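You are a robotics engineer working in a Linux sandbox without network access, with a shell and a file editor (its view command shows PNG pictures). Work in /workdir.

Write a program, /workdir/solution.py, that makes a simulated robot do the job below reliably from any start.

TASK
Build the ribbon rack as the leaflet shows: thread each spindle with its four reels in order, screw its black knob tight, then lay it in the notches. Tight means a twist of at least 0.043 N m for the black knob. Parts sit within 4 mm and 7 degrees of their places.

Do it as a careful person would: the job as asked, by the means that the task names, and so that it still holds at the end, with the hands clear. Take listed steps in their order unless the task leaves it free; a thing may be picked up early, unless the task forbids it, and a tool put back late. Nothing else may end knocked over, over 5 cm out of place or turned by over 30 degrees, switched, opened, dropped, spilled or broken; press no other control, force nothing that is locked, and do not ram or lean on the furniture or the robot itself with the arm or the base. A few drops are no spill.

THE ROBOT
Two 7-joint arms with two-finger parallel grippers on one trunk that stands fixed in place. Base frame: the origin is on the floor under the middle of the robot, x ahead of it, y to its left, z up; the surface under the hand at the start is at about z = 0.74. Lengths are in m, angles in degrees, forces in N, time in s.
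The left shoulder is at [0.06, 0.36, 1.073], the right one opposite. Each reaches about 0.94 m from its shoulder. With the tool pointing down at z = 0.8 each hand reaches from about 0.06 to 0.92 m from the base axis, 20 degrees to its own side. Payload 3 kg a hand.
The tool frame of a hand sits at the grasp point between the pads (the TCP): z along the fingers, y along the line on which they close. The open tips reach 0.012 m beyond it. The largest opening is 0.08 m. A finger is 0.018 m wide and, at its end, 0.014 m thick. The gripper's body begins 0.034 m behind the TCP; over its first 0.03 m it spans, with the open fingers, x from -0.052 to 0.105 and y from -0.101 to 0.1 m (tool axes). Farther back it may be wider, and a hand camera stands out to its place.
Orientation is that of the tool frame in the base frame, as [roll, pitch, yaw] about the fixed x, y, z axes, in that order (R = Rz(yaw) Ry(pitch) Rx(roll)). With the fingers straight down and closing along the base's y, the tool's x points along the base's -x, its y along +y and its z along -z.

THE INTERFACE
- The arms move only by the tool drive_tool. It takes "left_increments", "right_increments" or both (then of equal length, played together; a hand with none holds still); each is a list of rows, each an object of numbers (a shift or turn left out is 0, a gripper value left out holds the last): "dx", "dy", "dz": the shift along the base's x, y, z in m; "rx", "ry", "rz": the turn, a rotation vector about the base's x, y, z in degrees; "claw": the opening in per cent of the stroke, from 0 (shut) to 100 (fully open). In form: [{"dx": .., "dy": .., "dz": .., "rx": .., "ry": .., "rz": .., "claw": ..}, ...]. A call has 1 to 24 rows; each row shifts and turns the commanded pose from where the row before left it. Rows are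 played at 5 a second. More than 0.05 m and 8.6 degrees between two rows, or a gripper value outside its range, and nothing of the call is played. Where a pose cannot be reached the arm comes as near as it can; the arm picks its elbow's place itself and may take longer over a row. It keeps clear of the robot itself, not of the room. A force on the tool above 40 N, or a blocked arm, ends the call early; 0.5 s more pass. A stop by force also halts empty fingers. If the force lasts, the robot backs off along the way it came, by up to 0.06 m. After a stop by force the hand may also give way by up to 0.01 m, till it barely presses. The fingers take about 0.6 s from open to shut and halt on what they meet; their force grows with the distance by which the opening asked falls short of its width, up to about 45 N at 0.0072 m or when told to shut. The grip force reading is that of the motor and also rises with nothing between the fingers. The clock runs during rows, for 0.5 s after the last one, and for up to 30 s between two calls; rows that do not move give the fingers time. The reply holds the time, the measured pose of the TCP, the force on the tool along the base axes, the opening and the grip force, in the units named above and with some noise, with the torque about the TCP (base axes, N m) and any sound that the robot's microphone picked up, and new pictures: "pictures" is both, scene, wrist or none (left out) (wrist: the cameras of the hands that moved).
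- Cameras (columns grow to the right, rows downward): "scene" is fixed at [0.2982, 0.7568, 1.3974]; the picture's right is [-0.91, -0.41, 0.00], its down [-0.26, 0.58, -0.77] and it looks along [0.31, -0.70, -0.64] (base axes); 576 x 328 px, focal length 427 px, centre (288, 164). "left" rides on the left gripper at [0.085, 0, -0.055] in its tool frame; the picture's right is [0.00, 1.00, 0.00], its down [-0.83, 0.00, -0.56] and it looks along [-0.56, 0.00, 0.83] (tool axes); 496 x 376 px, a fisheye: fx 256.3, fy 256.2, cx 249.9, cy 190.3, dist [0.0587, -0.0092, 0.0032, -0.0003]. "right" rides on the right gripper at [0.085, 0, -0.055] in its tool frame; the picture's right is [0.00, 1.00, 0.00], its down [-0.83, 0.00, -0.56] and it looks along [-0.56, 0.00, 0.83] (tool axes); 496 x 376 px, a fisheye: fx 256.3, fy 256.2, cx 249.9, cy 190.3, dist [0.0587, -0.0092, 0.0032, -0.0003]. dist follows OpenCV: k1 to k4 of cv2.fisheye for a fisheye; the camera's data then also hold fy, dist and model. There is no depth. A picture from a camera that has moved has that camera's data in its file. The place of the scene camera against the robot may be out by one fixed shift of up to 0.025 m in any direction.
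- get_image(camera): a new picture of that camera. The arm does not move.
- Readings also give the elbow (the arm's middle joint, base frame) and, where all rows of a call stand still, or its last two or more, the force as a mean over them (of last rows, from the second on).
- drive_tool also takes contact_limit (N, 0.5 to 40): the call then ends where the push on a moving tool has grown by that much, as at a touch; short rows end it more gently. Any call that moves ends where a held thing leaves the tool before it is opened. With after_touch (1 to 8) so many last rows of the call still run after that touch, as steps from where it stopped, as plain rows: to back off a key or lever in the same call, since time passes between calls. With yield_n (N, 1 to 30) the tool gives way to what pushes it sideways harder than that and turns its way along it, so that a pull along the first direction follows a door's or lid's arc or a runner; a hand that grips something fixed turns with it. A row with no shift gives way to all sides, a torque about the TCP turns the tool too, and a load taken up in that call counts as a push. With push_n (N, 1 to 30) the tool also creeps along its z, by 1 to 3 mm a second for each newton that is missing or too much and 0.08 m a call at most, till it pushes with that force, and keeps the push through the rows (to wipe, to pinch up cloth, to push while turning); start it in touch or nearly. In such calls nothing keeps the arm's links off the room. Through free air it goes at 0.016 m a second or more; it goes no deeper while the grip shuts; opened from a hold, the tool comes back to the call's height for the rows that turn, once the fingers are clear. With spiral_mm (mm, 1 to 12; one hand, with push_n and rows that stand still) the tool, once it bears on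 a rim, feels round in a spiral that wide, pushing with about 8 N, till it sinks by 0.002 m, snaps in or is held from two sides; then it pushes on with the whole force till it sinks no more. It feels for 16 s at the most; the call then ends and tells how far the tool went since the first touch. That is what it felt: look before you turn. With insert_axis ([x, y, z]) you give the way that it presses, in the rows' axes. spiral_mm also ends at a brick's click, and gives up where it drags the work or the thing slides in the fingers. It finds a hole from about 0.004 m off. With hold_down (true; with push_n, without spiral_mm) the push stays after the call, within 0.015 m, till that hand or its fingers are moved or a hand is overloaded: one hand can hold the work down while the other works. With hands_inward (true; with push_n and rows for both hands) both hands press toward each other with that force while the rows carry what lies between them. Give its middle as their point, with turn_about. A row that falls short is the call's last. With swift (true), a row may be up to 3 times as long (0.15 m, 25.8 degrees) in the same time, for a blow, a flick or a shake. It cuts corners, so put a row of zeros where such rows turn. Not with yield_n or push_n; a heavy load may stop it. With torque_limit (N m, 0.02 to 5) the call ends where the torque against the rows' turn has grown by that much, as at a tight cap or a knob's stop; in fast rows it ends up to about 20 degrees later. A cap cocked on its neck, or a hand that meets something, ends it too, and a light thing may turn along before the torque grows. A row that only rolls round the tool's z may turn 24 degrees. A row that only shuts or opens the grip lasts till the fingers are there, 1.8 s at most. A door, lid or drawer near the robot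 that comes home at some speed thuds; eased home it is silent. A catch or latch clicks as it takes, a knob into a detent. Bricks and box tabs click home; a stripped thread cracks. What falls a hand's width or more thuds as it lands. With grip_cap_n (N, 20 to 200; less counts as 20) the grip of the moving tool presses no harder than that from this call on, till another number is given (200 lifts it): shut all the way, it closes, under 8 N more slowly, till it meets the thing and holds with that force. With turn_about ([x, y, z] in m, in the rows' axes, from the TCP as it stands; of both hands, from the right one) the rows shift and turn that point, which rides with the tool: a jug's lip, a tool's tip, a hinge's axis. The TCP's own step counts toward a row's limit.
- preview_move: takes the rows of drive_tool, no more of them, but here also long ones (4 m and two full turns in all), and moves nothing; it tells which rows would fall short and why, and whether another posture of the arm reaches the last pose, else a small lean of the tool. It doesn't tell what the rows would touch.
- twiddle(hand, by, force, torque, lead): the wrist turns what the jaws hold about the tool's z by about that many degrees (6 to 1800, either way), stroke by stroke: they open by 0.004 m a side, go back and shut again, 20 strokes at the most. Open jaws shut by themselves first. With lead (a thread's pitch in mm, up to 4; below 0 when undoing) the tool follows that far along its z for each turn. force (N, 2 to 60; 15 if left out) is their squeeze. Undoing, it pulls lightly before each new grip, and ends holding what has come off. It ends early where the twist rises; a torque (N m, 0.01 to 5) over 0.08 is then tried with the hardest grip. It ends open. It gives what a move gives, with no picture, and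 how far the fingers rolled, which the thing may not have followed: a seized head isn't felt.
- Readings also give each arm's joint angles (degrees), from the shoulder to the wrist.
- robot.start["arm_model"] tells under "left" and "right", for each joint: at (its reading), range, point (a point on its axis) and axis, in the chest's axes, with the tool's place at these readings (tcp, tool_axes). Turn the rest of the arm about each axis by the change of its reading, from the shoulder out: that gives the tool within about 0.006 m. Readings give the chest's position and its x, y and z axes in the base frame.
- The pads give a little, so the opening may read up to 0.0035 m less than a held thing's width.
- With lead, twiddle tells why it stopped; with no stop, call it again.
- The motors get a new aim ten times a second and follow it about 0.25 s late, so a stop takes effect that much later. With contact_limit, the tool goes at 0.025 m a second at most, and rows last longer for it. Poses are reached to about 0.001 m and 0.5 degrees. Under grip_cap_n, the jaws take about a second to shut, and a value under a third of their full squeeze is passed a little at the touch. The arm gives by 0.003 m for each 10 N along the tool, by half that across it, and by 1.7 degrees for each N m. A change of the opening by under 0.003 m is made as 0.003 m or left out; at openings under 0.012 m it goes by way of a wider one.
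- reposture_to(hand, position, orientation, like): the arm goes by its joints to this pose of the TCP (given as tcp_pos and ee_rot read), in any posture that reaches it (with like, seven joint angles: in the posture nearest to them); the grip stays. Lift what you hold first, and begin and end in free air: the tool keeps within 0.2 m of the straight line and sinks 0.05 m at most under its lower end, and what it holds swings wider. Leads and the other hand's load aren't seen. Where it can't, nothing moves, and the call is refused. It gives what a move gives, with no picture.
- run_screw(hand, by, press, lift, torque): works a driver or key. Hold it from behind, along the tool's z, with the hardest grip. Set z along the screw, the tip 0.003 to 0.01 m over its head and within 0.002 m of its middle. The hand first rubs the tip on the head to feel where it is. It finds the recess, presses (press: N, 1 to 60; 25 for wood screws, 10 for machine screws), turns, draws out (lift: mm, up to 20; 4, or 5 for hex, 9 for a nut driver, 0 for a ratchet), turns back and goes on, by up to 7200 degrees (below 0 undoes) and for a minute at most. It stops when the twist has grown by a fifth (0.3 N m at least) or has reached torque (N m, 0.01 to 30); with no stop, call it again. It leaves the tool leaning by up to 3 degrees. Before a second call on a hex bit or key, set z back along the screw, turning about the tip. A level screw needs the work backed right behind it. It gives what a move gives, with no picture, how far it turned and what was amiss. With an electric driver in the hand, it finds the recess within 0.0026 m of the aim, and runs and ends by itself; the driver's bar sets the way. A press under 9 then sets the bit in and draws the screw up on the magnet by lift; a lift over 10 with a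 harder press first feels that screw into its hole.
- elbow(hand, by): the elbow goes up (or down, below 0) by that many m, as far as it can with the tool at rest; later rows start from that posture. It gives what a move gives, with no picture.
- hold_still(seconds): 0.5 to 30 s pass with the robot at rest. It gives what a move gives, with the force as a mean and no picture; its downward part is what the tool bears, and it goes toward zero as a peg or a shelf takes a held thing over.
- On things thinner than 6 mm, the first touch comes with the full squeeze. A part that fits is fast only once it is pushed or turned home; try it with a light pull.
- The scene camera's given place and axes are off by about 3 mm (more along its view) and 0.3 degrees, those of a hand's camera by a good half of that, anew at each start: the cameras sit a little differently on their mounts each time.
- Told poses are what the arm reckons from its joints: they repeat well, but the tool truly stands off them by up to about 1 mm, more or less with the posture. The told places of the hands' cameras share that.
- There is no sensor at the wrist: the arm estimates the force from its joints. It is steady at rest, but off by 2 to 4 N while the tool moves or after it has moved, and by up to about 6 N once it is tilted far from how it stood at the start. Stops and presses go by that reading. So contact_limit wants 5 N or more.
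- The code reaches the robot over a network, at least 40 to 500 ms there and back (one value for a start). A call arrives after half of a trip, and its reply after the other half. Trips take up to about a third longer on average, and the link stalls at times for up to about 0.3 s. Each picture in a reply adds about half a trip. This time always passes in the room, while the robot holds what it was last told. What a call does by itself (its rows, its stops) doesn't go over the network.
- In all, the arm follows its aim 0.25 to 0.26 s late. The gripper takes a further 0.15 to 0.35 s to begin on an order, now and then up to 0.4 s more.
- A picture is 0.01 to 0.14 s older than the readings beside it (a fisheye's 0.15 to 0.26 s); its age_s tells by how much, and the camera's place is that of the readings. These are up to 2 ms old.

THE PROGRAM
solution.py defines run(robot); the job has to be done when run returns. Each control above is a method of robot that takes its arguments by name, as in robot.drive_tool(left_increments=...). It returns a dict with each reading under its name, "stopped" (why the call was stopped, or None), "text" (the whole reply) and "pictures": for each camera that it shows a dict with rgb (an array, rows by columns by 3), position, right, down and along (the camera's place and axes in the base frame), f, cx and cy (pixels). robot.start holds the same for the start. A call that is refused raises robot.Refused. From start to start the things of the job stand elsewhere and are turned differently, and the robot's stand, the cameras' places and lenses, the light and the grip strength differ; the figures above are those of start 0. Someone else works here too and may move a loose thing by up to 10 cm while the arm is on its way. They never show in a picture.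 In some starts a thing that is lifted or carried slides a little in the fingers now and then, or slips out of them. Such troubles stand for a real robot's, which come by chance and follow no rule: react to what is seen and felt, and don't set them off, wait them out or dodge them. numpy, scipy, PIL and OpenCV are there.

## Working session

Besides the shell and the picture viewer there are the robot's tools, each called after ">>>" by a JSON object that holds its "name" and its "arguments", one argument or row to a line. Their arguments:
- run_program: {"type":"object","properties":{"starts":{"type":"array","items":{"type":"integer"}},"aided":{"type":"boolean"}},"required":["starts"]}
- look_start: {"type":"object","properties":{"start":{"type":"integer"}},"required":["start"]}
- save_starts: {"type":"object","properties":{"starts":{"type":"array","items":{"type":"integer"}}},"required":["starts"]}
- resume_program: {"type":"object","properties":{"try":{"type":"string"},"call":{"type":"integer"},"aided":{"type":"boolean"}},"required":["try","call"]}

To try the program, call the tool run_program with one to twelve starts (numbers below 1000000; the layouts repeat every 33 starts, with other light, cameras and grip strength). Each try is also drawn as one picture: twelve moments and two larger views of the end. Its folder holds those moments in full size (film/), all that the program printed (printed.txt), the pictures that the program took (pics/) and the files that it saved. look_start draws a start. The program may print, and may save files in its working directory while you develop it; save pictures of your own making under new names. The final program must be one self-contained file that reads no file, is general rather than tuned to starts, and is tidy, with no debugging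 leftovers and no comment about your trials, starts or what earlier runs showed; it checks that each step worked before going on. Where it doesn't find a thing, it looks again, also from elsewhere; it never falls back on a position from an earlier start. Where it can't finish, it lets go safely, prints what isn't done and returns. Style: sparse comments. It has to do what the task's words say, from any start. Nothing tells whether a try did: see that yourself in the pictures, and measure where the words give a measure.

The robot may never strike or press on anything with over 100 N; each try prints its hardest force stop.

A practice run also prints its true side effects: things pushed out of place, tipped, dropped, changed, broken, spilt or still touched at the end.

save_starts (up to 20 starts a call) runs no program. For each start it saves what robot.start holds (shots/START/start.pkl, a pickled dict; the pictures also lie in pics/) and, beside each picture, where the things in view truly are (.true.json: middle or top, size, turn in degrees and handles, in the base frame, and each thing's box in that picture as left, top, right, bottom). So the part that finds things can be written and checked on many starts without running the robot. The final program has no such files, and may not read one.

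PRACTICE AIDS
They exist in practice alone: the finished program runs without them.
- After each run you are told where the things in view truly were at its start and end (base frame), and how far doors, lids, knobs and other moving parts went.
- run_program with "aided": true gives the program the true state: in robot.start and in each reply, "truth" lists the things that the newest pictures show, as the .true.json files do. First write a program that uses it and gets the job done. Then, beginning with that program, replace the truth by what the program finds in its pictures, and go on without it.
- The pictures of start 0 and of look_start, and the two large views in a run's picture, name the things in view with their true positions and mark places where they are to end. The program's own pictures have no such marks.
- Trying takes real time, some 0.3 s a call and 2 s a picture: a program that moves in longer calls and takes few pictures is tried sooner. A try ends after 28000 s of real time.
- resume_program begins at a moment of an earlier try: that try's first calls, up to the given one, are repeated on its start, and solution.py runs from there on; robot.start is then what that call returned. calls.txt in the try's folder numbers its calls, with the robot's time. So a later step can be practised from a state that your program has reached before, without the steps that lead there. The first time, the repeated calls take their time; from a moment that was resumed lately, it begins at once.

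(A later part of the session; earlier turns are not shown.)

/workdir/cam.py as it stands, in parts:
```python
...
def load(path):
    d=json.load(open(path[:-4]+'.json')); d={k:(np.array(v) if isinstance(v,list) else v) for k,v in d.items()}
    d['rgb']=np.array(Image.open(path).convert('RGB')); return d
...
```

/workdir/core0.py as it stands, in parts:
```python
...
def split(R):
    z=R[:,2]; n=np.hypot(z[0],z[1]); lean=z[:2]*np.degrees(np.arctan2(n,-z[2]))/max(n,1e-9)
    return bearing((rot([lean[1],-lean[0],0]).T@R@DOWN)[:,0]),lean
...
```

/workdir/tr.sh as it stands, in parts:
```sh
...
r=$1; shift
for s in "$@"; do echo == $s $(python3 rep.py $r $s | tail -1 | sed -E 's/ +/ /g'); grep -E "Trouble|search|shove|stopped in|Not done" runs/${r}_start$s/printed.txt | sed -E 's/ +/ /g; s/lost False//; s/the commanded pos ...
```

```bash
cd /workdir && sed -n '/seated green True/,$p' runs/038_start73/printed.txt | grep -vE "elbow|seated cheek|^ *$" | sed -E 's/ +/ /g; s/the commanded pose.*//' | cut -c1-150 | head -70
```

```text
[222] #45 t325 seated green True q 0.92
 #46 g/pick knob q 0.93 moved [0.2 0.2 0. ] err [-0.2 0.3 0.5]
[231] #47 t338 pick knob left lean 0 cost 0.0 w 0.0295
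 #48 grasp knob q 0.94 moved [-0.5 -0.1 0.5] [ 0. 0. -0.] err [-0. -0.1 -0.6]
 #48 put_knob/hover spindle q 0.83 moved [ 0.6 -1.2 0. ] err [ 0.9 -0.7 -0. ]
 #49 grasp knob q 0.92 moved [-0. -0. 0.1] [ 0. 0.1 -0. ] err [ 0.7 1.3 -0.2]
 #49 put_knob/hover spindle q 0.86 moved [-0.4 0.5 0. ] err [ 0.5 -0.2 -0. ]
 [246] stroke [7.1, 10.4, 8.0, 0.6] knob [0.61, -0.151, 0.888] 141.0 spindle -45.0 j7 -171.7
 #50 g/stays spindle q 0.80 moved [-0.3 -1.2 0. ] err [ 0.4 -0.6 -0. ]
[252] #51 t370 stays False q 0.78 [-0.2 0.3 3.5] [('woode', [0.61, -0.151, 0.807]), ('black', [0.61, -0.151, 0.889])]
[256] #52 t373 seated knob True q 0.92
 #53 g/knob_height spindle q 0.86 moved [0. 1. 0.] err [ 0.4 0.3 -0. ]
[263] #53 t388 knob_height 3.82 q 0.88
 [273] stroke [7.6, 10.4, 7.1, -0.4] knob [0.61, -0.151, 0.888] -144.0 spindle -45.0 j7 -180.4
 #54 g/knob_height spindle q 0.82 moved [-0.3 0.4 0. ] err [ 0.1 -0.2 -0. ]
[278] #54 t415 knob_height 3.24 q 0.84
 [287] stroke [9.5, 5.4, -1.7] knob [0.609, -0.15, 0.887] -69.0 spindle -46.0 j7 -179.9
 #55 g/knob_height spindle q 0.79 moved [-1.5 1.1 0. ] err [-0.4 -0.1 -0. ]
[292] #55 t441 knob_height 2.37 q 0.82
 [298] stroke [8.9, 6.5, -2.6] knob [0.608, -0.15, 0.886] 6.0 spindle -47.0 j7 -179.5
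 #56 g/knob_height spindle q 0.78 moved [-0.6 1.8 0. ] err [ 0. 0.7 -0. ]
[303] #56 t463 knob_height 1.52 q 0.80
 [311] stroke [6.8, 9.9, 8.1, -1.2] knob [0.608, -0.148, 0.886] 81.0 spindle -47.0 j7 -179.2
 #57 g/knob_height spindle q 0.76 moved [0.3 0.1 0. ] err [ 0.3 0.7 -0. ]
[316] #57 t488 knob_height 0.63 q 0.76
 [322] stroke [9.6, 8.2, 0.9] knob [0.607, -0.147, 0.885] 156.0 spindle -48.0 j7 -179.8
 #58 g/knob_height spindle q 0.78 moved [-1.2 0.9 0. ] err [ 0.1 0.6 -0. ]
[327] #58 t510 knob_height -0.20 q 0.78
 [333] stroke [9.7, 8.7, -0.4] knob [0.607, -0.146, 0.884] -129.0 spindle 153.0 j7 -179.7
 #59 g/knob_height spindle q 0.78 moved [0.1 1. 0. ] err [ 0.2 0.6 -0. ]
[338] #59 t532 knob_height -0.79 q 0.77
 [346] stroke [10.6, 11.1, 1.7] knob [0.608, -0.147, 0.884] -54.0 spindle -127.0 j7 -178.6
 #60 g/knob_height spindle q 0.79 moved [0.2 0.1 0. ] err [ 0.4 0.7 -0. ]
[351] #60 t556 knob_height -0.86 q 0.79
 [357] stroke [9.2, 9.8, 1.0] knob [0.608, -0.146, 0.884] 22.0 spindle -52.0 j7 -179.2
 #61 g/knob_height spindle q 0.81 moved [0.1 0.1 0. ] err [-0.5 -0.2 -0. ]
[362] #61 t579 knob_height -0.63 q 0.75
 #62 g/pick spindle q 0.84 moved [-0.4 0.1 0. ] err [-0.9 -0. -0. ]
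[373] #63 t600 pick spindle right lean 0 cost 0.0 w 0.029
 #64 grasp spindle q 0.74 moved [ 1. -1.1 0. ] [ 0.3 -0. 0. ] err [-1.1 -0.6 -1. ]
[389] #65 t635 hand_over done
 #66 grasp spindle q 0.69 moved [ 1.9 0.8 -2.5] [-0. 3.2 0.1] err [ 0.2 1.4 -0.1]
 #66 lower/hover base q 0.61 moved [-0.4 -0.4 0. ] err [-0.6 0.7 0. ]
[399] #66 t653 lower spindle at [0.6654 0.1127 0.7955] dz 0.0 F [-3.4 3.3 3.4] err [ 0.7 0.6 -0.4]
[403] #67 t657 seated spindle True q 0.71
 #68 g/pick spindle q 0.93 moved [-0.3 0.3 0. ] err [ 0.1 0.1 -0. ]
[413] #69 t672 pick spindle left lean 0 cost 0.0 w 0.0099
 #70 grasp spindle q 0.93 moved [-0.2 -0.1 0.5] [ 0. 0.4 -0. ] err [ 1.2 -0.4 -0.3]
[420] #70 t683 lower spindle at [0.6396 0.0107 0.7396] dz -0.4 F [-2.9 3.2 3.5] err [ 0.6 -0.4 -0.4]
 #71 shift/set_down spindle q 0.93 moved [-0.5 1. 0. ] err [ 0.5 -0. -0. ]
 #72 g/pick teal q 0.95 moved [-0.6 0.4 0. ] err [0.3 0.2 0. ]
[434] #73 t707 pick teal right lean 0 cost 0.0 w 0.0484
 #74 grasp teal q 0.96 moved [ 1.1 0. -0.4] [-0. 0.8 0. ] err [-1.1 0.2 -0.4]
 #74 lower/hover spindle q 0.89 moved [-0.4 -0.7 0. ] err [ 0.1 -0.8 -0. ]
[442] #74 t718 lower teal at [0.6386 0.0102 0.8294] dz 0.4 F [-2.6 0.6 -1.2] err [-0.5 0.2 0.4]
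[448] #76 t724 seated teal True q 0.93
 #77 g/pick blue q 0.95 moved [ 0.3 -0.1 0. ] err [0.4 0.6 0. ]
[462] #78 t749 pick blue left lean 0 cost 0.0 w 0.0498
 #79 grasp blue q 0.96 moved [ 1.2 0. -0.6] [-0. 0.6 0. ] err [0.7 0.8 0.5]
 #79 lower/hover spindle q 0.88 moved [1. 1.2 0. ] err [ 0.7 1. -0. ]
[469] #79 t761 lower blue at [0.639 0.0123 0.8292] dz 0.2 F [-1.8 1.2 1. ] err [0. 1.3 0.2]
[475] #81 t766 seated blue True q 0.93
 #82 g/pick purple q 0.94 moved [-0. 0.2 0. ] err [ 0.7 -0.1 0. ]
[484] #83 t777 pick purple left lean 0 cost 0.0 w 0.0497
 #84 grasp purple q 0.96 moved [ 0.6 0. -0.2] [-0. 0.6 0. ] err [0.3 1.2 0. ]
 #84 lower/hover spindle q 0.88 moved [-0.3 -0.1 0. ] err [ 0.5 0.7 -0. ]
[489] #84 t786 lower purple at [0.6387 0.0113 0.8293] dz 0.3 F [-1.6 1.7 0.8] err [0.7 0.3 0.3]
[495] #86 t791 seated purple True q 0.92
 #87 g/pick pink q 0.97 moved [0.1 0. 0. ] err [0. 0.7 0. ]
[504] #88 t803 pick pink left lean 10 cost 0.0 w 0.0484
```

```bash
cd /workdir; ls runs/037_start73/pics | wc -l; ls runs/037_start73/pics | tail -4; cat runs/037_start73/pics/$(ls runs/037_start73/pics | grep json | tail -1) | head -c 700; echo; cat > t29.py <<'EOF'
import glob,json,sys,numpy as np
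d=sys.argv[1]
C=[l.split() for l in open(d+'/calls.txt') if 'get_image' in l]
J=sorted(glob.glob(d+'/pics/*.json'))
print(len(C),len(J))
for f in J[int(sys.argv[2]):]:
    j=json.load(open(f)); p=np.array(j['position']); 
    if p[2]<1.0: print(f.split('/')[-1][:-5],p.round(3),np.array(j['along']).round(2),end=' | ')
EOF
python3 t29.py runs/037_start73 48
```

```text
390
944_right.json
944_right.png
947_right.json
947_right.png
{"position": [0.4648, -0.1152, 1.075], "right": [0.0013, 1.0, 0.0003], "down": [0.8247, -0.0013, 0.5656], "along": [0.5656, -0.0005, -0.8247], "f": 256.3, "cx": 249.9, "cy": 190.3, "fy": 256.2, "dist": [0.0587, -0.0092, 0.0032, -0.0003], "model": "fisheye", "age_s": 0.182}
192 195
254_left [ 0.593 -0.054  0.951] [ 0.11 -0.69 -0.71] | 259_left [0.452 0.306 0.858] [ 0.43 -0.36 -0.83] | 264_left [0.453 0.305 0.816] [ 0.43 -0.36 -0.83] | 333_right [0.6   0.222 0.858] [-0.53  0.2  -0.83] | 402_left [0.494 0.379 0.858] [ 0.49 -0.28 -0.83] | 408_left [0.494 0.379 0.817] [ 0.49 -0.28 -0.83] | 475_left [0.453 0.425 0.85 ] [ 0.44 -0.36 -0.83] | 484_left [0.454 0.427 0.811] [ 0.43 -0.37 -0.83] | 488_left [0.72  0.565 0.854] [-0.01 -0.56 -0.83] | 495_left [0.721 0.566 0.862] [-0.01 -0.58 -0.82] | 502_right [0.439 0.295 0.842] [ 0.7  -0.02 -0.72] | 510_right [0.439 0.303 0.799] [ 0.69 -0.07 -0.72] | 514_right [ 0.706 -0.302  0.858] [ 0.55  0.08 -0.83] | 523_right [ 0.704 -0.301  0.869] [ 0.56  0.07 -0.82] | 587_right [ 0.757 -0.291  0.903] [ 0.03 -0.3  -0.95] | 660_right [ 0.757 -0.289  0.903] [ 0.04 -0.3  -0.95] | 731_right [ 0.77  -0.371  0.857] [-0.09  0.56 -0.82] | 739_right [ 0.77  -0.371  0.812] [-0.09  0.56 -0.83] | 742_right [ 0.768 -0.387  0.855] [-0.05  0.56 -0.83] | 751_right [ 0.769 -0.387  0.87 ] [-0.06  0.55 -0.83] | 820_right [ 0.751 -0.308  0.903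] [ 0.03 -0.3  -0.95] | 
```

```bash
cd /workdir; ls; wc -l src/*.py
```

```text
an1.py
ax.py
build.py
cam.py
cases
col1.py
core0.py
dev.py
ed.py
ex1.py
ex10.py
ex11.py
ex12.py
ex13.py
ex14.py
ex15.py
ex16.py
ex17.py
ex18.py
ex2.py
ex20.py
ex3.py
ex4.py
ex5.py
ex6.py
ex7.py
ex8.py
ex9.py
exlib.py
hooks.py
layouts.py
lf.py
m1.py
mkcases.py
mounts13.pkl
o1.txt
o2.txt
pics
plan.py
qs.py
rep.py
runs
sheet.py
shots
solution.py
src
src_024
src_032
src_035
src_037
src_old
start0
t1.py
t10.py
t11.py
t12.py
t13.py
t14.py
t15.py
t16.py
t17.py
t18.py
t19.py
t2.py
t20.py
t21.py
t22.py
t23.py
t24.py
t25.py
t26.py
t27.py
t28.py
t29.py
t3.py
t4.py
t5.py
t6.py
t7.py
t8.py
t9.py
t9s.sh
tr.sh
truthlib.py
v
  123 src/a_geometry.py
   68 src/b_parts.py
  183 src/c_vision.py
   95 src/d_search.py
  165 src/e_arm.py
  183 src/f_plan.py
  403 src/g_handling.py
  281 src/h_job.py
 1501 total
```

```bash
cd /workdir; cat src/a_geometry.py src/b_parts.py src/e_arm.py
```

```text
"""Builds the ribbon rack: two cheeks in the base, two threaded spindles in the notches."""
import collections
import contextlib
import copy
import itertools

import cv2
import numpy as np
from scipy.optimize import least_squares
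from scipy.spatial import ConvexHull, cKDTree
from scipy.spatial.transform import Rotation

TABLE, NEAR, FAR = .74, .44, .98  # the height of the top; its near edge and the end of reach
X, Y, UP = np.eye(3)
FLAT = np.array([1., 1., 0.])
norm = np.linalg.norm


# ---------------------------------------------------------------- geometry

def rot(vector):
    return Rotation.from_rotvec(vector, degrees=True).as_matrix()


def rotvec(R):
    return Rotation.from_matrix(R).as_rotvec(degrees=True)


def unit(v):
    return v / np.maximum(norm(v, axis=-1, keepdims=True), 1e-12)


def heading(angle):
    a = np.radians(angle)
    return np.stack([np.cos(a), np.sin(a), 0 * a], -1)


def bearing(v):
    return np.degrees(np.arctan2(v[..., 1], v[..., 0]))


def wrap(angle):
    return (angle + 180) % 360 - 180


def pose(p=(0, 0, 0), R=np.eye(3)):
    T = np.eye(4)
    T[:3, :3], T[:3, 3] = R, p
    return T


def inv(T):
    return pose(-T[:3, 3] @ T[:3, :3], T[:3, :3].T)


def apply(T, points):
    return points @ T[:3, :3].T + T[:3, 3]


def raised(T, by):
    return pose(UP * by) @ T


def apart(A, B):
    return norm(A[:3, 3] - B[:3, 3])


def nudge(change):
    return pose(change[:3], rot(change[3:6]))


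class Piece:
    """A convex solid of one tint; shapes are lists of pieces. Pieces tinted like the table only hide others."""

    def __init__(self, tint, points):
        hull = ConvexHull(points)
        self.tint = tint
        self.points = hull.points[hull.vertices]
        self.planes = np.unique(hull.equations.round(7), axis=0)
        self.centre = self.points.mean(0)
        self.radius = norm(self.points - self.centre, axis=1).max()
        a, b, c = hull.points[hull.simplices.T]
        count = int(self.radius / .004) + 2
        cloud = np.vstack([self.points, np.linspace(np.linspace(a, b, count), c, count).reshape(-1, 3)])
        self.cloud = cloud[np.unique(np.rint(cloud / min(.007 + self.radius / 20, .02)), axis=0, return_index=True)[1]]

    def moved(self, T):
        piece, normals = copy.copy(self), self.planes[:, :3] @ T[:3, :3].T
        piece.points, piece.centre, piece.cloud = (apply(T, p) for p in (self.points, self.centre, self.cloud))
        piece.planes = np.c_[normals, self.planes[:, 3] - normals @ T[:3, 3]]
        return piece

    def entry(self, origin, rays):
        """How far each ray runs before it enters the piece."""
        depth = np.full(len(rays), np.inf)
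        to = self.centre - origin
        close = to @ to - np.maximum(rays @ to, 0) ** 2 < self.radius ** 2
        if close.any():
            slope = rays[close] @ self.planes[:, :3].T + 1e-12
            t = -(self.planes[:, :3] @ origin + self.planes[:, 3]) / slope
            near, far = np.where(slope < 0, t, -np.inf).max(1), np.where(slope > 0, t, np.inf).min(1)
            depth[close] = np.where((near < far) & (near > 0), near, np.inf)
        return depth


def turned(tint, *profile):
    """A round piece from (radius, height) pairs in mm."""
    ring = heading(np.arange(0, 360, 12)) * 1.0036
    return Piece(tint, np.vstack([ring * r + UP * z for r, z in profile]) / 1000)


def box(tint, xs, ys, zs):
    return Piece(tint, np.array(list(itertools.product(xs, ys, zs))) / 1000)


def plate(tint, xs, *corners):
    """A flat piece from (y, z) corners in mm."""
    return Piece(tint, np.array([(x, y, z) for x in xs for y, z in corners]) / 1000)


def slab(tint, half_x, half_y, corner, zs):
    arc = heading(np.arange(0, 91, 30))[:, :2] * corner + [half_x - corner, half_y - corner]
    return Piece(tint, np.array([(i * x, j * y, z) for x, y in arc for i in (1, -1) for j in (1, -1) for z in zs]) / 1000)


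# ---------------------------------------------------------------- the parts

# log colour against the table top: (brightness, red - green, green - blue) and the spread of each
TINTS = {
    'table': ((-.05, 0, 0), (.3, .055, .06)),
    'white': ((.2, 0, 0), (.3, .07, .07)),
    'black': ((-1.15, .01, -.06), (.3, .09, .1)),
    'wood': ((-.25, .17, .24), (.4, .07, .09)),
    'brown': ((-1.15, .31, .25), (.4, .08, .1)),
    'red': ((-.85, 1.05, -.08), (.5, .22, .14)),
    'orange': ((-.55, .62, .7), (.5, .13, .17)),
    'yellow': ((-.35, .16, 1.05), (.5, .11, .25)),
    'green': ((-.75, -.56, .62), (.5, .16, .17)),
    'teal': ((-.65, -.95, -.03), (.5, .25, .13)),
    'blue': ((-.65, -.4, -.65), (.5, .15, .17)),
    'purple': ((-.55, .36, -.68), (.5, .12, .15)),
    'pink': ((-.15, .54, -.29), (.45, .13, .11)),
}
TINT_INDEX = {name: i for i, name in enumerate(TINTS)}
TINT_MEAN, TINT_SPREAD = np.array(list(TINTS.values()), np.float32).transpose(1, 0, 2)

# from the leaflet, head to knob: the front spindle (ruler side), then the back one
ORDER = (('red', 'orange', 'yellow', 'green'), ('teal', 'blue', 'purple', 'pink'))
REELS = ORDER[0] + ORDER[1]

REEL, COLLAR, SHOULDER, TIP, MIDDLE = .024, .029, .129, .134, .079  # a reel's height; heights on a spindle
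SLOT, NOTCH, BASE_TOP, TAB, AXLE = .059, .034, .014, .008, .0555  # on the base
SPREAD = 0, .002, .002, .004, 0  # how the reels and the knob sit along a level spindle
LEAFLET_LEAN = .577


def cheek_shape():
    faces = (-4.5, 4.5)
    pieces = [plate('brown', faces, (-60, 8), (60, 8), (60, 46), (-60, 46)),
              plate('brown', faces, (-34, 0), (34, 0), (35, 8), (-35, 8)),
              plate('brown', faces, (-27.3, 46), (27.3, 46), (27.3, 62), (23.5, 70), (-23.5, 70), (-27.3, 62))]
    for s in (1, -1):
        horn = (40.7, 46), (60, 46), (60, 58), (52, 70), (44.5, 70), (40.7, 62)
        pieces.append(plate('brown', faces, *((y * s, z) for y, z in horn)))
    return pieces


def reel_shape(tint):
    return [turned(tint, (23.5, 1.1), (23.5, 22.9)), *(turned(tint, (24.9, z), (24.9, z + .1)) for z in (0, 23.9)),
            *(turned('table', (25, z), (25, z + 1.1)) for z in (.05, 22.85)), turned('white', (12, -.05), (12, 24.05))]


SHAPES = {
    'base': [slab('wood', 84.1, 81.1, 8, (13.9, 14)), slab('brown', 85, 82, 9, (0, 13)),
             box('brown', (53.5, 64.5), (-36, 36), (13.9, 14.05)), box('brown', (-53.5, -64.5), (-36, 36), (13.9, 14.05)),
             box('yellow', (-76, 76), (-77, -65), (13.9, 14.05))],
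    'block': [slab('wood', 50, 55, 6, (0, 15.5))],
    'leaflet': [Piece('table', [(x + z * LEAFLET_LEAN, y, z) for x in (-.005, .01) for y in (-.235, .235) for z in (0, .27)])],
    'cheek': cheek_shape(),
    'spindle': [turned('wood', (16.8, 0), (17.8, 1), (17.8, 13.4)), turned('wood', (11, 26), (11, 29)),
                turned('wood', (4.9, 13), (4.9, 128.3)), turned('yellow', (2.7, 128.3), (2.7, 133.5))],
    'knob': [turned('black', (14.7, 17), (14.7, 29), (12.8, 31)), turned('black', (5.8, 3), (5.8, 17)),
             turned('black', (11, 0), (11, 3))],
    **{tint: reel_shape(tint) for tint in REELS},
}

# the gripper in its tool frame; the finger is the one on +y, shut
PALM = [box('table', (-24, 24), (-101, 101), (-34, -110)), box('table', (-53, -30), (-20, 20), (-42, -85))]
FINGER = [box('black', (-9.5, 9.5), (0, 14), (-9, 12)),
          plate('table', (-10, 10), (0, -8), (14, -4), (27, -22), (27, -34), (8, -34))]
CAMERA = pose((.085, 0, -.055), np.array([[0, -.8266, -.5628], [1, 0, 0], [0, -.5628, .8266]]))


# ---------------------------------------------------------------- the arms

class Trouble(Exception):
    pass


DOWN = np.diag([-1., 1., -1.])


def attitude(yaw, lean=(0, 0)):
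    """Fingers down, the camera looking toward yaw, the fingers then leant toward (x, y) in degrees."""
    return rot([lean[1], -lean[0], 0]) @ rot(UP * yaw) @ DOWN


def yaw_and_lean(R):
    z = R[:, 2]
    lean = unit(z[:2]) * np.degrees(np.arctan2(norm(z[:2]), -z[2]))
    return bearing((attitude(0, lean).T @ R)[:, 0] * [1, -1, 1]), lean


def row(shift=(0, 0, 0), turn=(0, 0, 0)):
    return dict(zip(('dx', 'dy', 'dz', 'rx', 'ry', 'rz'), map(float, [*shift, *turn])))


def claw(width):
    return {'claw': float(np.clip(width / .0008, 0, 100))}


class Arm:
    def __init__(self, robot, readings, name):
        self.robot, self.readings, self.name = robot, readings, name
        self.side = 1 if name == 'left' else -1
        self.shoulder = readings['chest position'] + readings['arm_model'][name]['point'][0] @ np.array(readings['chest axes'])
        self.home = pose((.52, .66 * self.side, 1.), attitude(0))
        self.camera = Camera()
        self.load = self.grasp = self.grip = None  # the thing held, its pose in the tool's frame and the grip on it

    def read(self, key):
        return np.array(self.readings[f'{self.name}_{key}'])

    @property
    def told(self):
        return pose(self.read('tcp_pos'), Rotation.from_euler('xyz', self.read('ee_rot'), degrees=True).as_matrix())

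    @property
    def tool(self):
        return pose(self.camera.offset) @ self.told

    @property
    def width(self):
        return float(self.read('gripper_width'))

    def links(self, poses):
        """With the elbow up: the wrist's middle from the shoulder, the forearm's axis and the way from wrist to flange."""
        z = poses[..., :3, 2]
        flange = poses[..., :3, 3] - .207 * z - self.shoulder
        forearm = unit(flange * FLAT)
        for _ in range(3):
            out = unit(forearm - z * (forearm * z).sum(-1, keepdims=True))
            wrist = flange - .088 * out
            span = norm(wrist, axis=-1)
            dip = np.arccos(np.clip((span ** 2 + .0476) / (.7856 * span), -1, 1)) + .2116 - np.arcsin(wrist[..., 2] / span)
            forearm = unit(wrist * FLAT) * np.cos(dip)[..., None] - UP * np.sin(dip)[..., None]
        return wrist, forearm, out

    def posture(self, poses):
        """How far the arm is stretched, and the wrist's three angles, the last from mid range."""
        x, z = poses[..., :3, 0], poses[..., :3, 2]
        wrist, forearm, out = self.links(poses)
        twist = np.arccos(np.clip((unit(np.cross(forearm, z)) * unit(np.cross(UP, wrist))).sum(-1), -1, 1))
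        bend = np.arccos(np.clip((forearm * z).sum(-1), -1, 1))
        roll = np.arctan2((np.cross(out, x) * z).sum(-1), -(out * x).sum(-1))
        return norm(wrist, axis=-1), np.degrees(twist), np.degrees(bend), wrap(np.degrees(roll) * self.side + 45)

    def strain(self, poses):
        """How awkward each pose is; infinite where it is out of reach."""
        stretch, twist, bend, roll = self.posture(poses)
        cost = np.maximum(stretch - .69, 0) * 60 + (twist / 60) ** 2 * 15 / (bend + 1) + (roll / 150) ** 6 + abs(roll) * .001
        return np.where((stretch < .716) & (twist < 95) & (bend > 6 + twist / 5) & (abs(roll) < 152), cost, np.inf)

    def headroom(self, T):
        """How far a pose can be raised within reach."""
        rises = np.arange(0, .5, .005)
        return rises[self.posture(np.array([raised(T, rise) for rise in rises]))[0] < .716].max(initial=0)

    def between(self, start, goal, step=.04):
        """Poses on the straight way to a goal, turning the way that keeps the wrist in its range."""
        ends = []
        for T in (start, goal):
            yaw, lean = yaw_and_lean(T[:3, :3])
            near = bearing(T[:3, 3] - self.shoulder) + (self.posture(T)[3] - 45) * self.side
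            ends.append(np.r_[T[:3, 3], near + wrap(yaw - near), lean])
        change = ends[1] - ends[0]
        count = int(max(norm(change[:3]) / step, (abs(change[3]) + norm(change[4:])) / 8)) + 1
        return [pose(s[:3], attitude(s[3], s[4:])) for s in np.linspace(*ends, count + 1)[1:]]

    def drive(self, rows, **options):
        for i in range(0, len(rows), 24):
            try:
                reply = self.robot.drive_tool(**{f'{self.name}_increments': rows[i:i + 24]}, **options)
            except self.robot.Refused as refusal:
                raise Trouble(f'a move was refused: {refusal}')
            self.readings.update(reply)
            if self.load:
                self.load.T = self.tool @ self.grasp
                if self.width < self.grip.girth - .004 or 'left the tool' in (reply['stopped'] or ''):
                    thing, self.load = self.load, None
                    thing.lost = True
                    raise Trouble(f'the {thing.name} slipped out')
            if reply['stopped']:
                return reply['stopped']

    def rows(self, goals, step=.04):
        rows, now = [], self.tool
        for goal in goals:
            for T in self.between(now, goal, step):
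                rows.append(row(T[:3, 3] - now[:3, 3], rotvec(T[:3, :3] @ now[:3, :3].T)))
                now = T
            rows.append(row())
        return rows

    def miss(self, goal):
        """The distance from a pose, a degree counting as a millimetre."""
        return max(norm(goal[:3, 3] - self.tool[:3, 3]), norm(rotvec(goal[:3, :3] @ self.tool[:3, :3].T)) / 1000)

    def move(self, *goals, within=.004, step=.04, width=None):
        for _ in range(4):
            rows = self.rows(goals, step)
            rows[-1].update(claw(width) if width else {})
            stopped = self.drive(rows)
            if stopped:
                raise Trouble(f'the {self.name} arm stopped: {stopped}')
            goals = goals[-1:]
            if self.miss(goals[0]) < within:
                return
        if self.miss(goals[0]) > max(within, .0015):
            raise Trouble(f'the {self.name} arm fell short')

    def straighten(self, where):
        """If the elbow has drifted aside, goes to a pose in free air and brings it back up there."""
        joints = self.read('joint angles')
        if abs(joints[2]) > 28:
            self.move(where, within=.05)
            swing, roll = -bearing(self.links(self.tool)[0]) * self.side, self.posture(self.tool)[3] - 45
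            like = [float(angle) for angle in (swing, 25, 0, joints[3], 0, joints[5], roll)]
            with contextlib.suppress(self.robot.Refused):
                self.readings.update(self.robot.reposture_to(
                    hand=self.name, position=self.read('tcp_pos').tolist(), orientation=self.read('ee_rot').tolist(), like=like))

    def feel(self, goal, force=8):
        """Goes slowly toward a pose until it touches; gives the way that was left."""
        self.drive(self.rows([goal], .01), contact_limit=force)
        return norm(goal[:3, 3] - self.tool[:3, 3])

    def jaws(self, *widths):
        if self.drive([claw(width) for width in widths]):
            self.drive([claw(widths[-1])])

    def look(self):
        self.drive([row()])
        reply = self.robot.get_image(camera=self.name)
        self.readings.update(reply)
        return View(self.camera, reply['pictures'][self.name], self.told, self.width, [self.load.body] if self.load else [])
```

```bash
cd /workdir; cat src/f_plan.py
```

```text
# ---------------------------------------------------------------- things and grips

# boxes round the hand by their corners, for y > 0; the first two ride with the finger
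HAND = np.array([[(-10.5, 0, -5), (10.5, 15, 12)], [(-10.5, 0, -34), (10.5, 27, -5)], [(-24, 0, -50), (24, 102, -34)],
                 [(-33, 0, -110), (33, 102, -50)], [(-54, 0, -110), (0, 21, -42)], [(30, 0, -110), (100, 18, -44)],
                 [(100, 0, -110), (113, 18, -52)], [(-55, 0, -260), (55, 55, -110)]]) / 1000
ROUND = np.array([pose(R=rot(UP * a)) for a in range(0, 360, 10)])
ANGLES = (0, 10, -10, 20, -20, 30, 38, 45, 52, -35, -45, -55)


def hand_boxes(width):
    boxes = HAND.copy()
    boxes[:2, :, 1] += width / 2
    return boxes


def fill(boxes, count):
    """Points through the boxes and their mirror images."""
    steps = np.array(list(itertools.product(np.linspace(0, 1, count), repeat=3)))
    points = (boxes[:, :1] + (boxes[:, 1:] - boxes[:, :1]) * steps).reshape(-1, 3)
    return np.vstack([points, points * [1, -1, 1]])


def distance(boxes, T, points):
    """From the boxes at a pose, and their mirror images, to the nearest of the points."""
    local = apply(inv(T), points)[:, None]
    local[..., 1] = abs(local[..., 1])
    return (np.maximum(np.maximum(boxes[:, 0] - local, local - boxes[:, 1]), 0) ** 2).sum(-1).min(initial=1) ** .5


class Grip:
    """A tool pose in a part's frame, the part's width there and how much the grip is disliked."""

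    def __init__(self, girth, T, cost=0):
        self.girth, self.T, self.cost = girth, T, cost
        self.opening = min(girth * 1.1 + .016, .08)

    def turned(self, turn):
        return Grip(self.girth, turn @ self.T, self.cost)


def grip_at(girth, height, angle, shift=0, back=0, turn=0):
    """A grip near a part's axis, the fingers swung by angle from the top about their closing line."""
    T = pose(R=rot(UP * turn)) @ pose((shift, 0, height), rot(Y * angle) @ DOWN) @ pose(-UP * back)
    return Grip(girth, T, 20 * abs(shift) + 200 * back)


def by_faces(length):
    """Grips on the two ends of a round part that lies on its side."""
    return [Grip(length, grip_at(0, length / 2, 90, back=.004).T @ pose(R=rot(UP * a)), 1) for a in (90, -90)]


def by_edges(along, lean, turn):
    """A grip across the height of a cheek that lies flat, the fingertips just short of its lower face."""
    low, reach = TAB * (along != 0), .012 * heading(lean)[0] + .0105 * abs(heading(lean)[1])
    R = rot(UP * lean) @ rot(Y * -90) @ rot(UP * turn)
    return Grip(.07 - low, pose((reach - .0035, along, .035 + low / 2), R), 1 + abs(lean) / 10 + (along == 0))


BY_KNOB = grip_at(.029, SHOULDER + .023, 0)
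BY_REELS = [Grip(.049, grip_at(0, COLLAR + 2 * REEL, 90 + a, shift=.006).T @ pose(R=rot(UP * turn)), turn / 400 + abs(a) / 20)
            for a in (0, 15, -15) for turn in (0, 180)]
BY_TAB = [grip_at(.009, .014, 180 + a, s, turn=90) for a in (0, 30, -30, 45, -45) for s in (0, .03, -.03)]
BY_EDGES = [by_edges(*way) for way in itertools.product((.048, -.048, 0), (0, 18, -18, 35, -35), (90, -90))]


class Thing:
    def __init__(self, kind, T):
        self.kind, self.T = kind, T
        self.name = kind + ' reel' * (kind in REELS)
        self.core, self.parts = SHAPES[kind], {}  # parts: the things mounted on it, with their seats
        self.long = kind in ('cheek', 'spindle')  # it can go from hand to hand
        self.lost = self.tight = False
        self.turns, self.tilts, grips = ROUND, [0], []  # the poses that look alike, and the ways it can rest
        if kind == 'cheek':
            self.turns, self.tilts = ROUND[::18], [0, 90, 180]
            grips = [grip_at(.009, .058, a, s, turn=90) for a in ANGLES for s in (0, .016, -.016, .05, -.05)] + BY_EDGES + BY_TAB
        elif kind == 'spindle':
            self.tilts = [0, 96.3]
            grips = [grip_at(.01, .11, a) for a in ANGLES] + [grip_at(.035, .007, a) for a in (96, -96, 120, -115)]
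            grips += [grip_at(.01, .05, a, back=.004) for a in (96, -96, 120, -115)]
        elif kind == 'knob':
            self.tilts = [0, 90, 180]
            grips = [grip_at(.029, .022, a, back=b) for a in ANGLES for b in (0, .005, .01)]
            grips += [grip_at(.029, .022, -38, back=.01), grip_at(.029, .015, -128, back=.003), grip_at(.029, .016, 180)]
            grips += [grip_at(.029, .024, a, back=.002) for a in (90, -90, 72, -72, 108, -108)] + by_faces(.031)
        elif kind in REELS:
            self.turns, self.tilts = np.vstack([ROUND, pose(UP * REEL, rot(Y * 180)) @ ROUND]), [0, 90]
            grips = [grip_at(.049, .016, a, back=b) for a in ANGLES for b in (0, .004, .009)]
            grips += [grip_at(.049, .012, a, back=.002) for a in (90, 72, 108)] + by_faces(REEL)
        self.grips = [grip for grip in grips if distance(HAND[2:], grip.T, self.points) > .004]

    @property
    def pieces(self):
        pieces, level = list(self.core), self.kind == 'spindle' and abs(self.T[2, 2]) < .5
        for (part, seat), slide in zip(self.parts.items(), SPREAD):
            pieces += [p.moved(raised(seat, slide * level)) for p in part.pieces]
        return pieces

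    @property
    def body(self):
        return self.pieces, self.T

    @property
    def points(self):
        return np.vstack([p.cloud for p in self.pieces if p.tint != 'white' and (p.tint != 'table' or p is self.core[0])])

    @property
    def cloud(self):
        return apply(self.T, self.points)

    @property
    def upright(self):
        return (self.T @ self.turns)[:, 2, 2].max() > .99

    @property
    def plain(self):
        """Whether it looks the same from all sides."""
        return abs(self.T[2, 2]) > .99 and self.kind not in ('base', 'block', 'cheek')

    def resting(self, tilt):
        T = pose(R=rot(Y * tilt))
        corners = apply(T, np.vstack([p.points for p in self.pieces]))
        return pose(UP * (TABLE - corners[:, 2].min()) - (corners.min(0) + corners.max(0)) * FLAT / 2) @ T


def above_table(boxes, poses):
    return (poses[:, 2, :3] @ fill(boxes, 2).T).min(1) + poses[:, 2, 3] > TABLE + .0005


def ground(points, bodies):
    """The height of what stands at each point's place, seen from above."""
    eye = np.array([.7, 0, 50])
    rays = unit(points.reshape(-1, 3) - eye)
    return np.maximum(eye[2] + cast(eye, rays, bodies)[0] * rays[:, 2], TABLE).reshape(points.shape[:-1])


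def room(arm, poses, width, points, load=None):
    """The gap between the hand, with its wrist and its load, and the points, at each pose; none if it meets the table."""
    boxes = hand_boxes(width)
    if load:
        cloud = apply(arm.grasp, load.points)
        boxes = np.vstack([boxes, [[cloud.min(0) * [1, 0, 1], np.maximum(cloud.max(0), cloud.min(0) * [1, -1, 1])]]])
    gaps = above_table(boxes, poses).astype(float)
    wrist, forearm, _ = arm.links(poses)
    for k in np.flatnonzero(gaps):
        near = points[norm(points - poses[k, :3, 3], axis=1) < .2 + .25 * norm(poses[k, :2, 2])]
        limb = arm.shoulder + wrist[k] - forearm[k] * np.array([0, .08, .16])[:, None]
        gaps[k] = min(distance(boxes, poses[k], near), norm(near[:, None] - limb, axis=-1).min(initial=1) - .075)
    return gaps


def cheapest(arm, poses, width, points, bound=np.inf):
    """The cost and index of the best pose for the hand to come down to."""
    lean = np.degrees(np.arccos(np.clip(-poses[:, 2, 2], -1, 1)))
    costs = arm.strain(poses) + (lean / 25) ** 2 + lean / 40 + (poses[:, 2, 1] / .07) ** 2
    costs[(lean > 57) | ~above_table(hand_boxes(width), poses)] = np.inf
    best = bound, None
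    for k in np.argsort(costs):
        if costs[k] >= best[0]:
            break
        way = np.array([raised(poses[k], h) for h in ((0, .025, .05, .08) if lean[k] > 5 else (0,))])
        gap = room(arm, way, width, points).min()
        if gap > .004:
            best = min(best, (costs[k] + (max(.025 - gap, 0) / .01) ** 2, k), key=lambda b: b[0])
    return best if best[1] is not None else (np.inf, None)


def meeting(giver, held, taker, grip):
    """The cost and the giver's tool pose for holding a thing out so that the taker can get a grip on it."""
    relative = inv(held.T) @ grip.T
    if not -.5 < relative[2, 2] < .7:
        return np.inf, None
    boxes, points = hand_boxes(grip.opening), fill(hand_boxes(held.opening), 6)
    gap = min(distance(boxes, relative @ pose(-UP * back), points) for back in (0, .03))
    up, across = -unit(UP + relative[:3, 2]), unit(relative[:3, 2] - UP)
    level = pose(R=np.array([across, np.cross(up, across), up])) @ pose(-relative[:3, 3])
    places = [pose((x, .04, .965), rot(UP * (90 * giver.side + turn))) for x in (.62, .68) for turn in range(-30, 31, 15)]
    poses = np.array(places) @ level
    costs = giver.strain(poses) + taker.strain(poses @ relative) + (max(.025 - gap, 0) / .01) ** 2 + 10 * abs(poses[:, 2, 1])
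    return costs.min() if gap > .004 else np.inf, poses[costs.argmin()]
```

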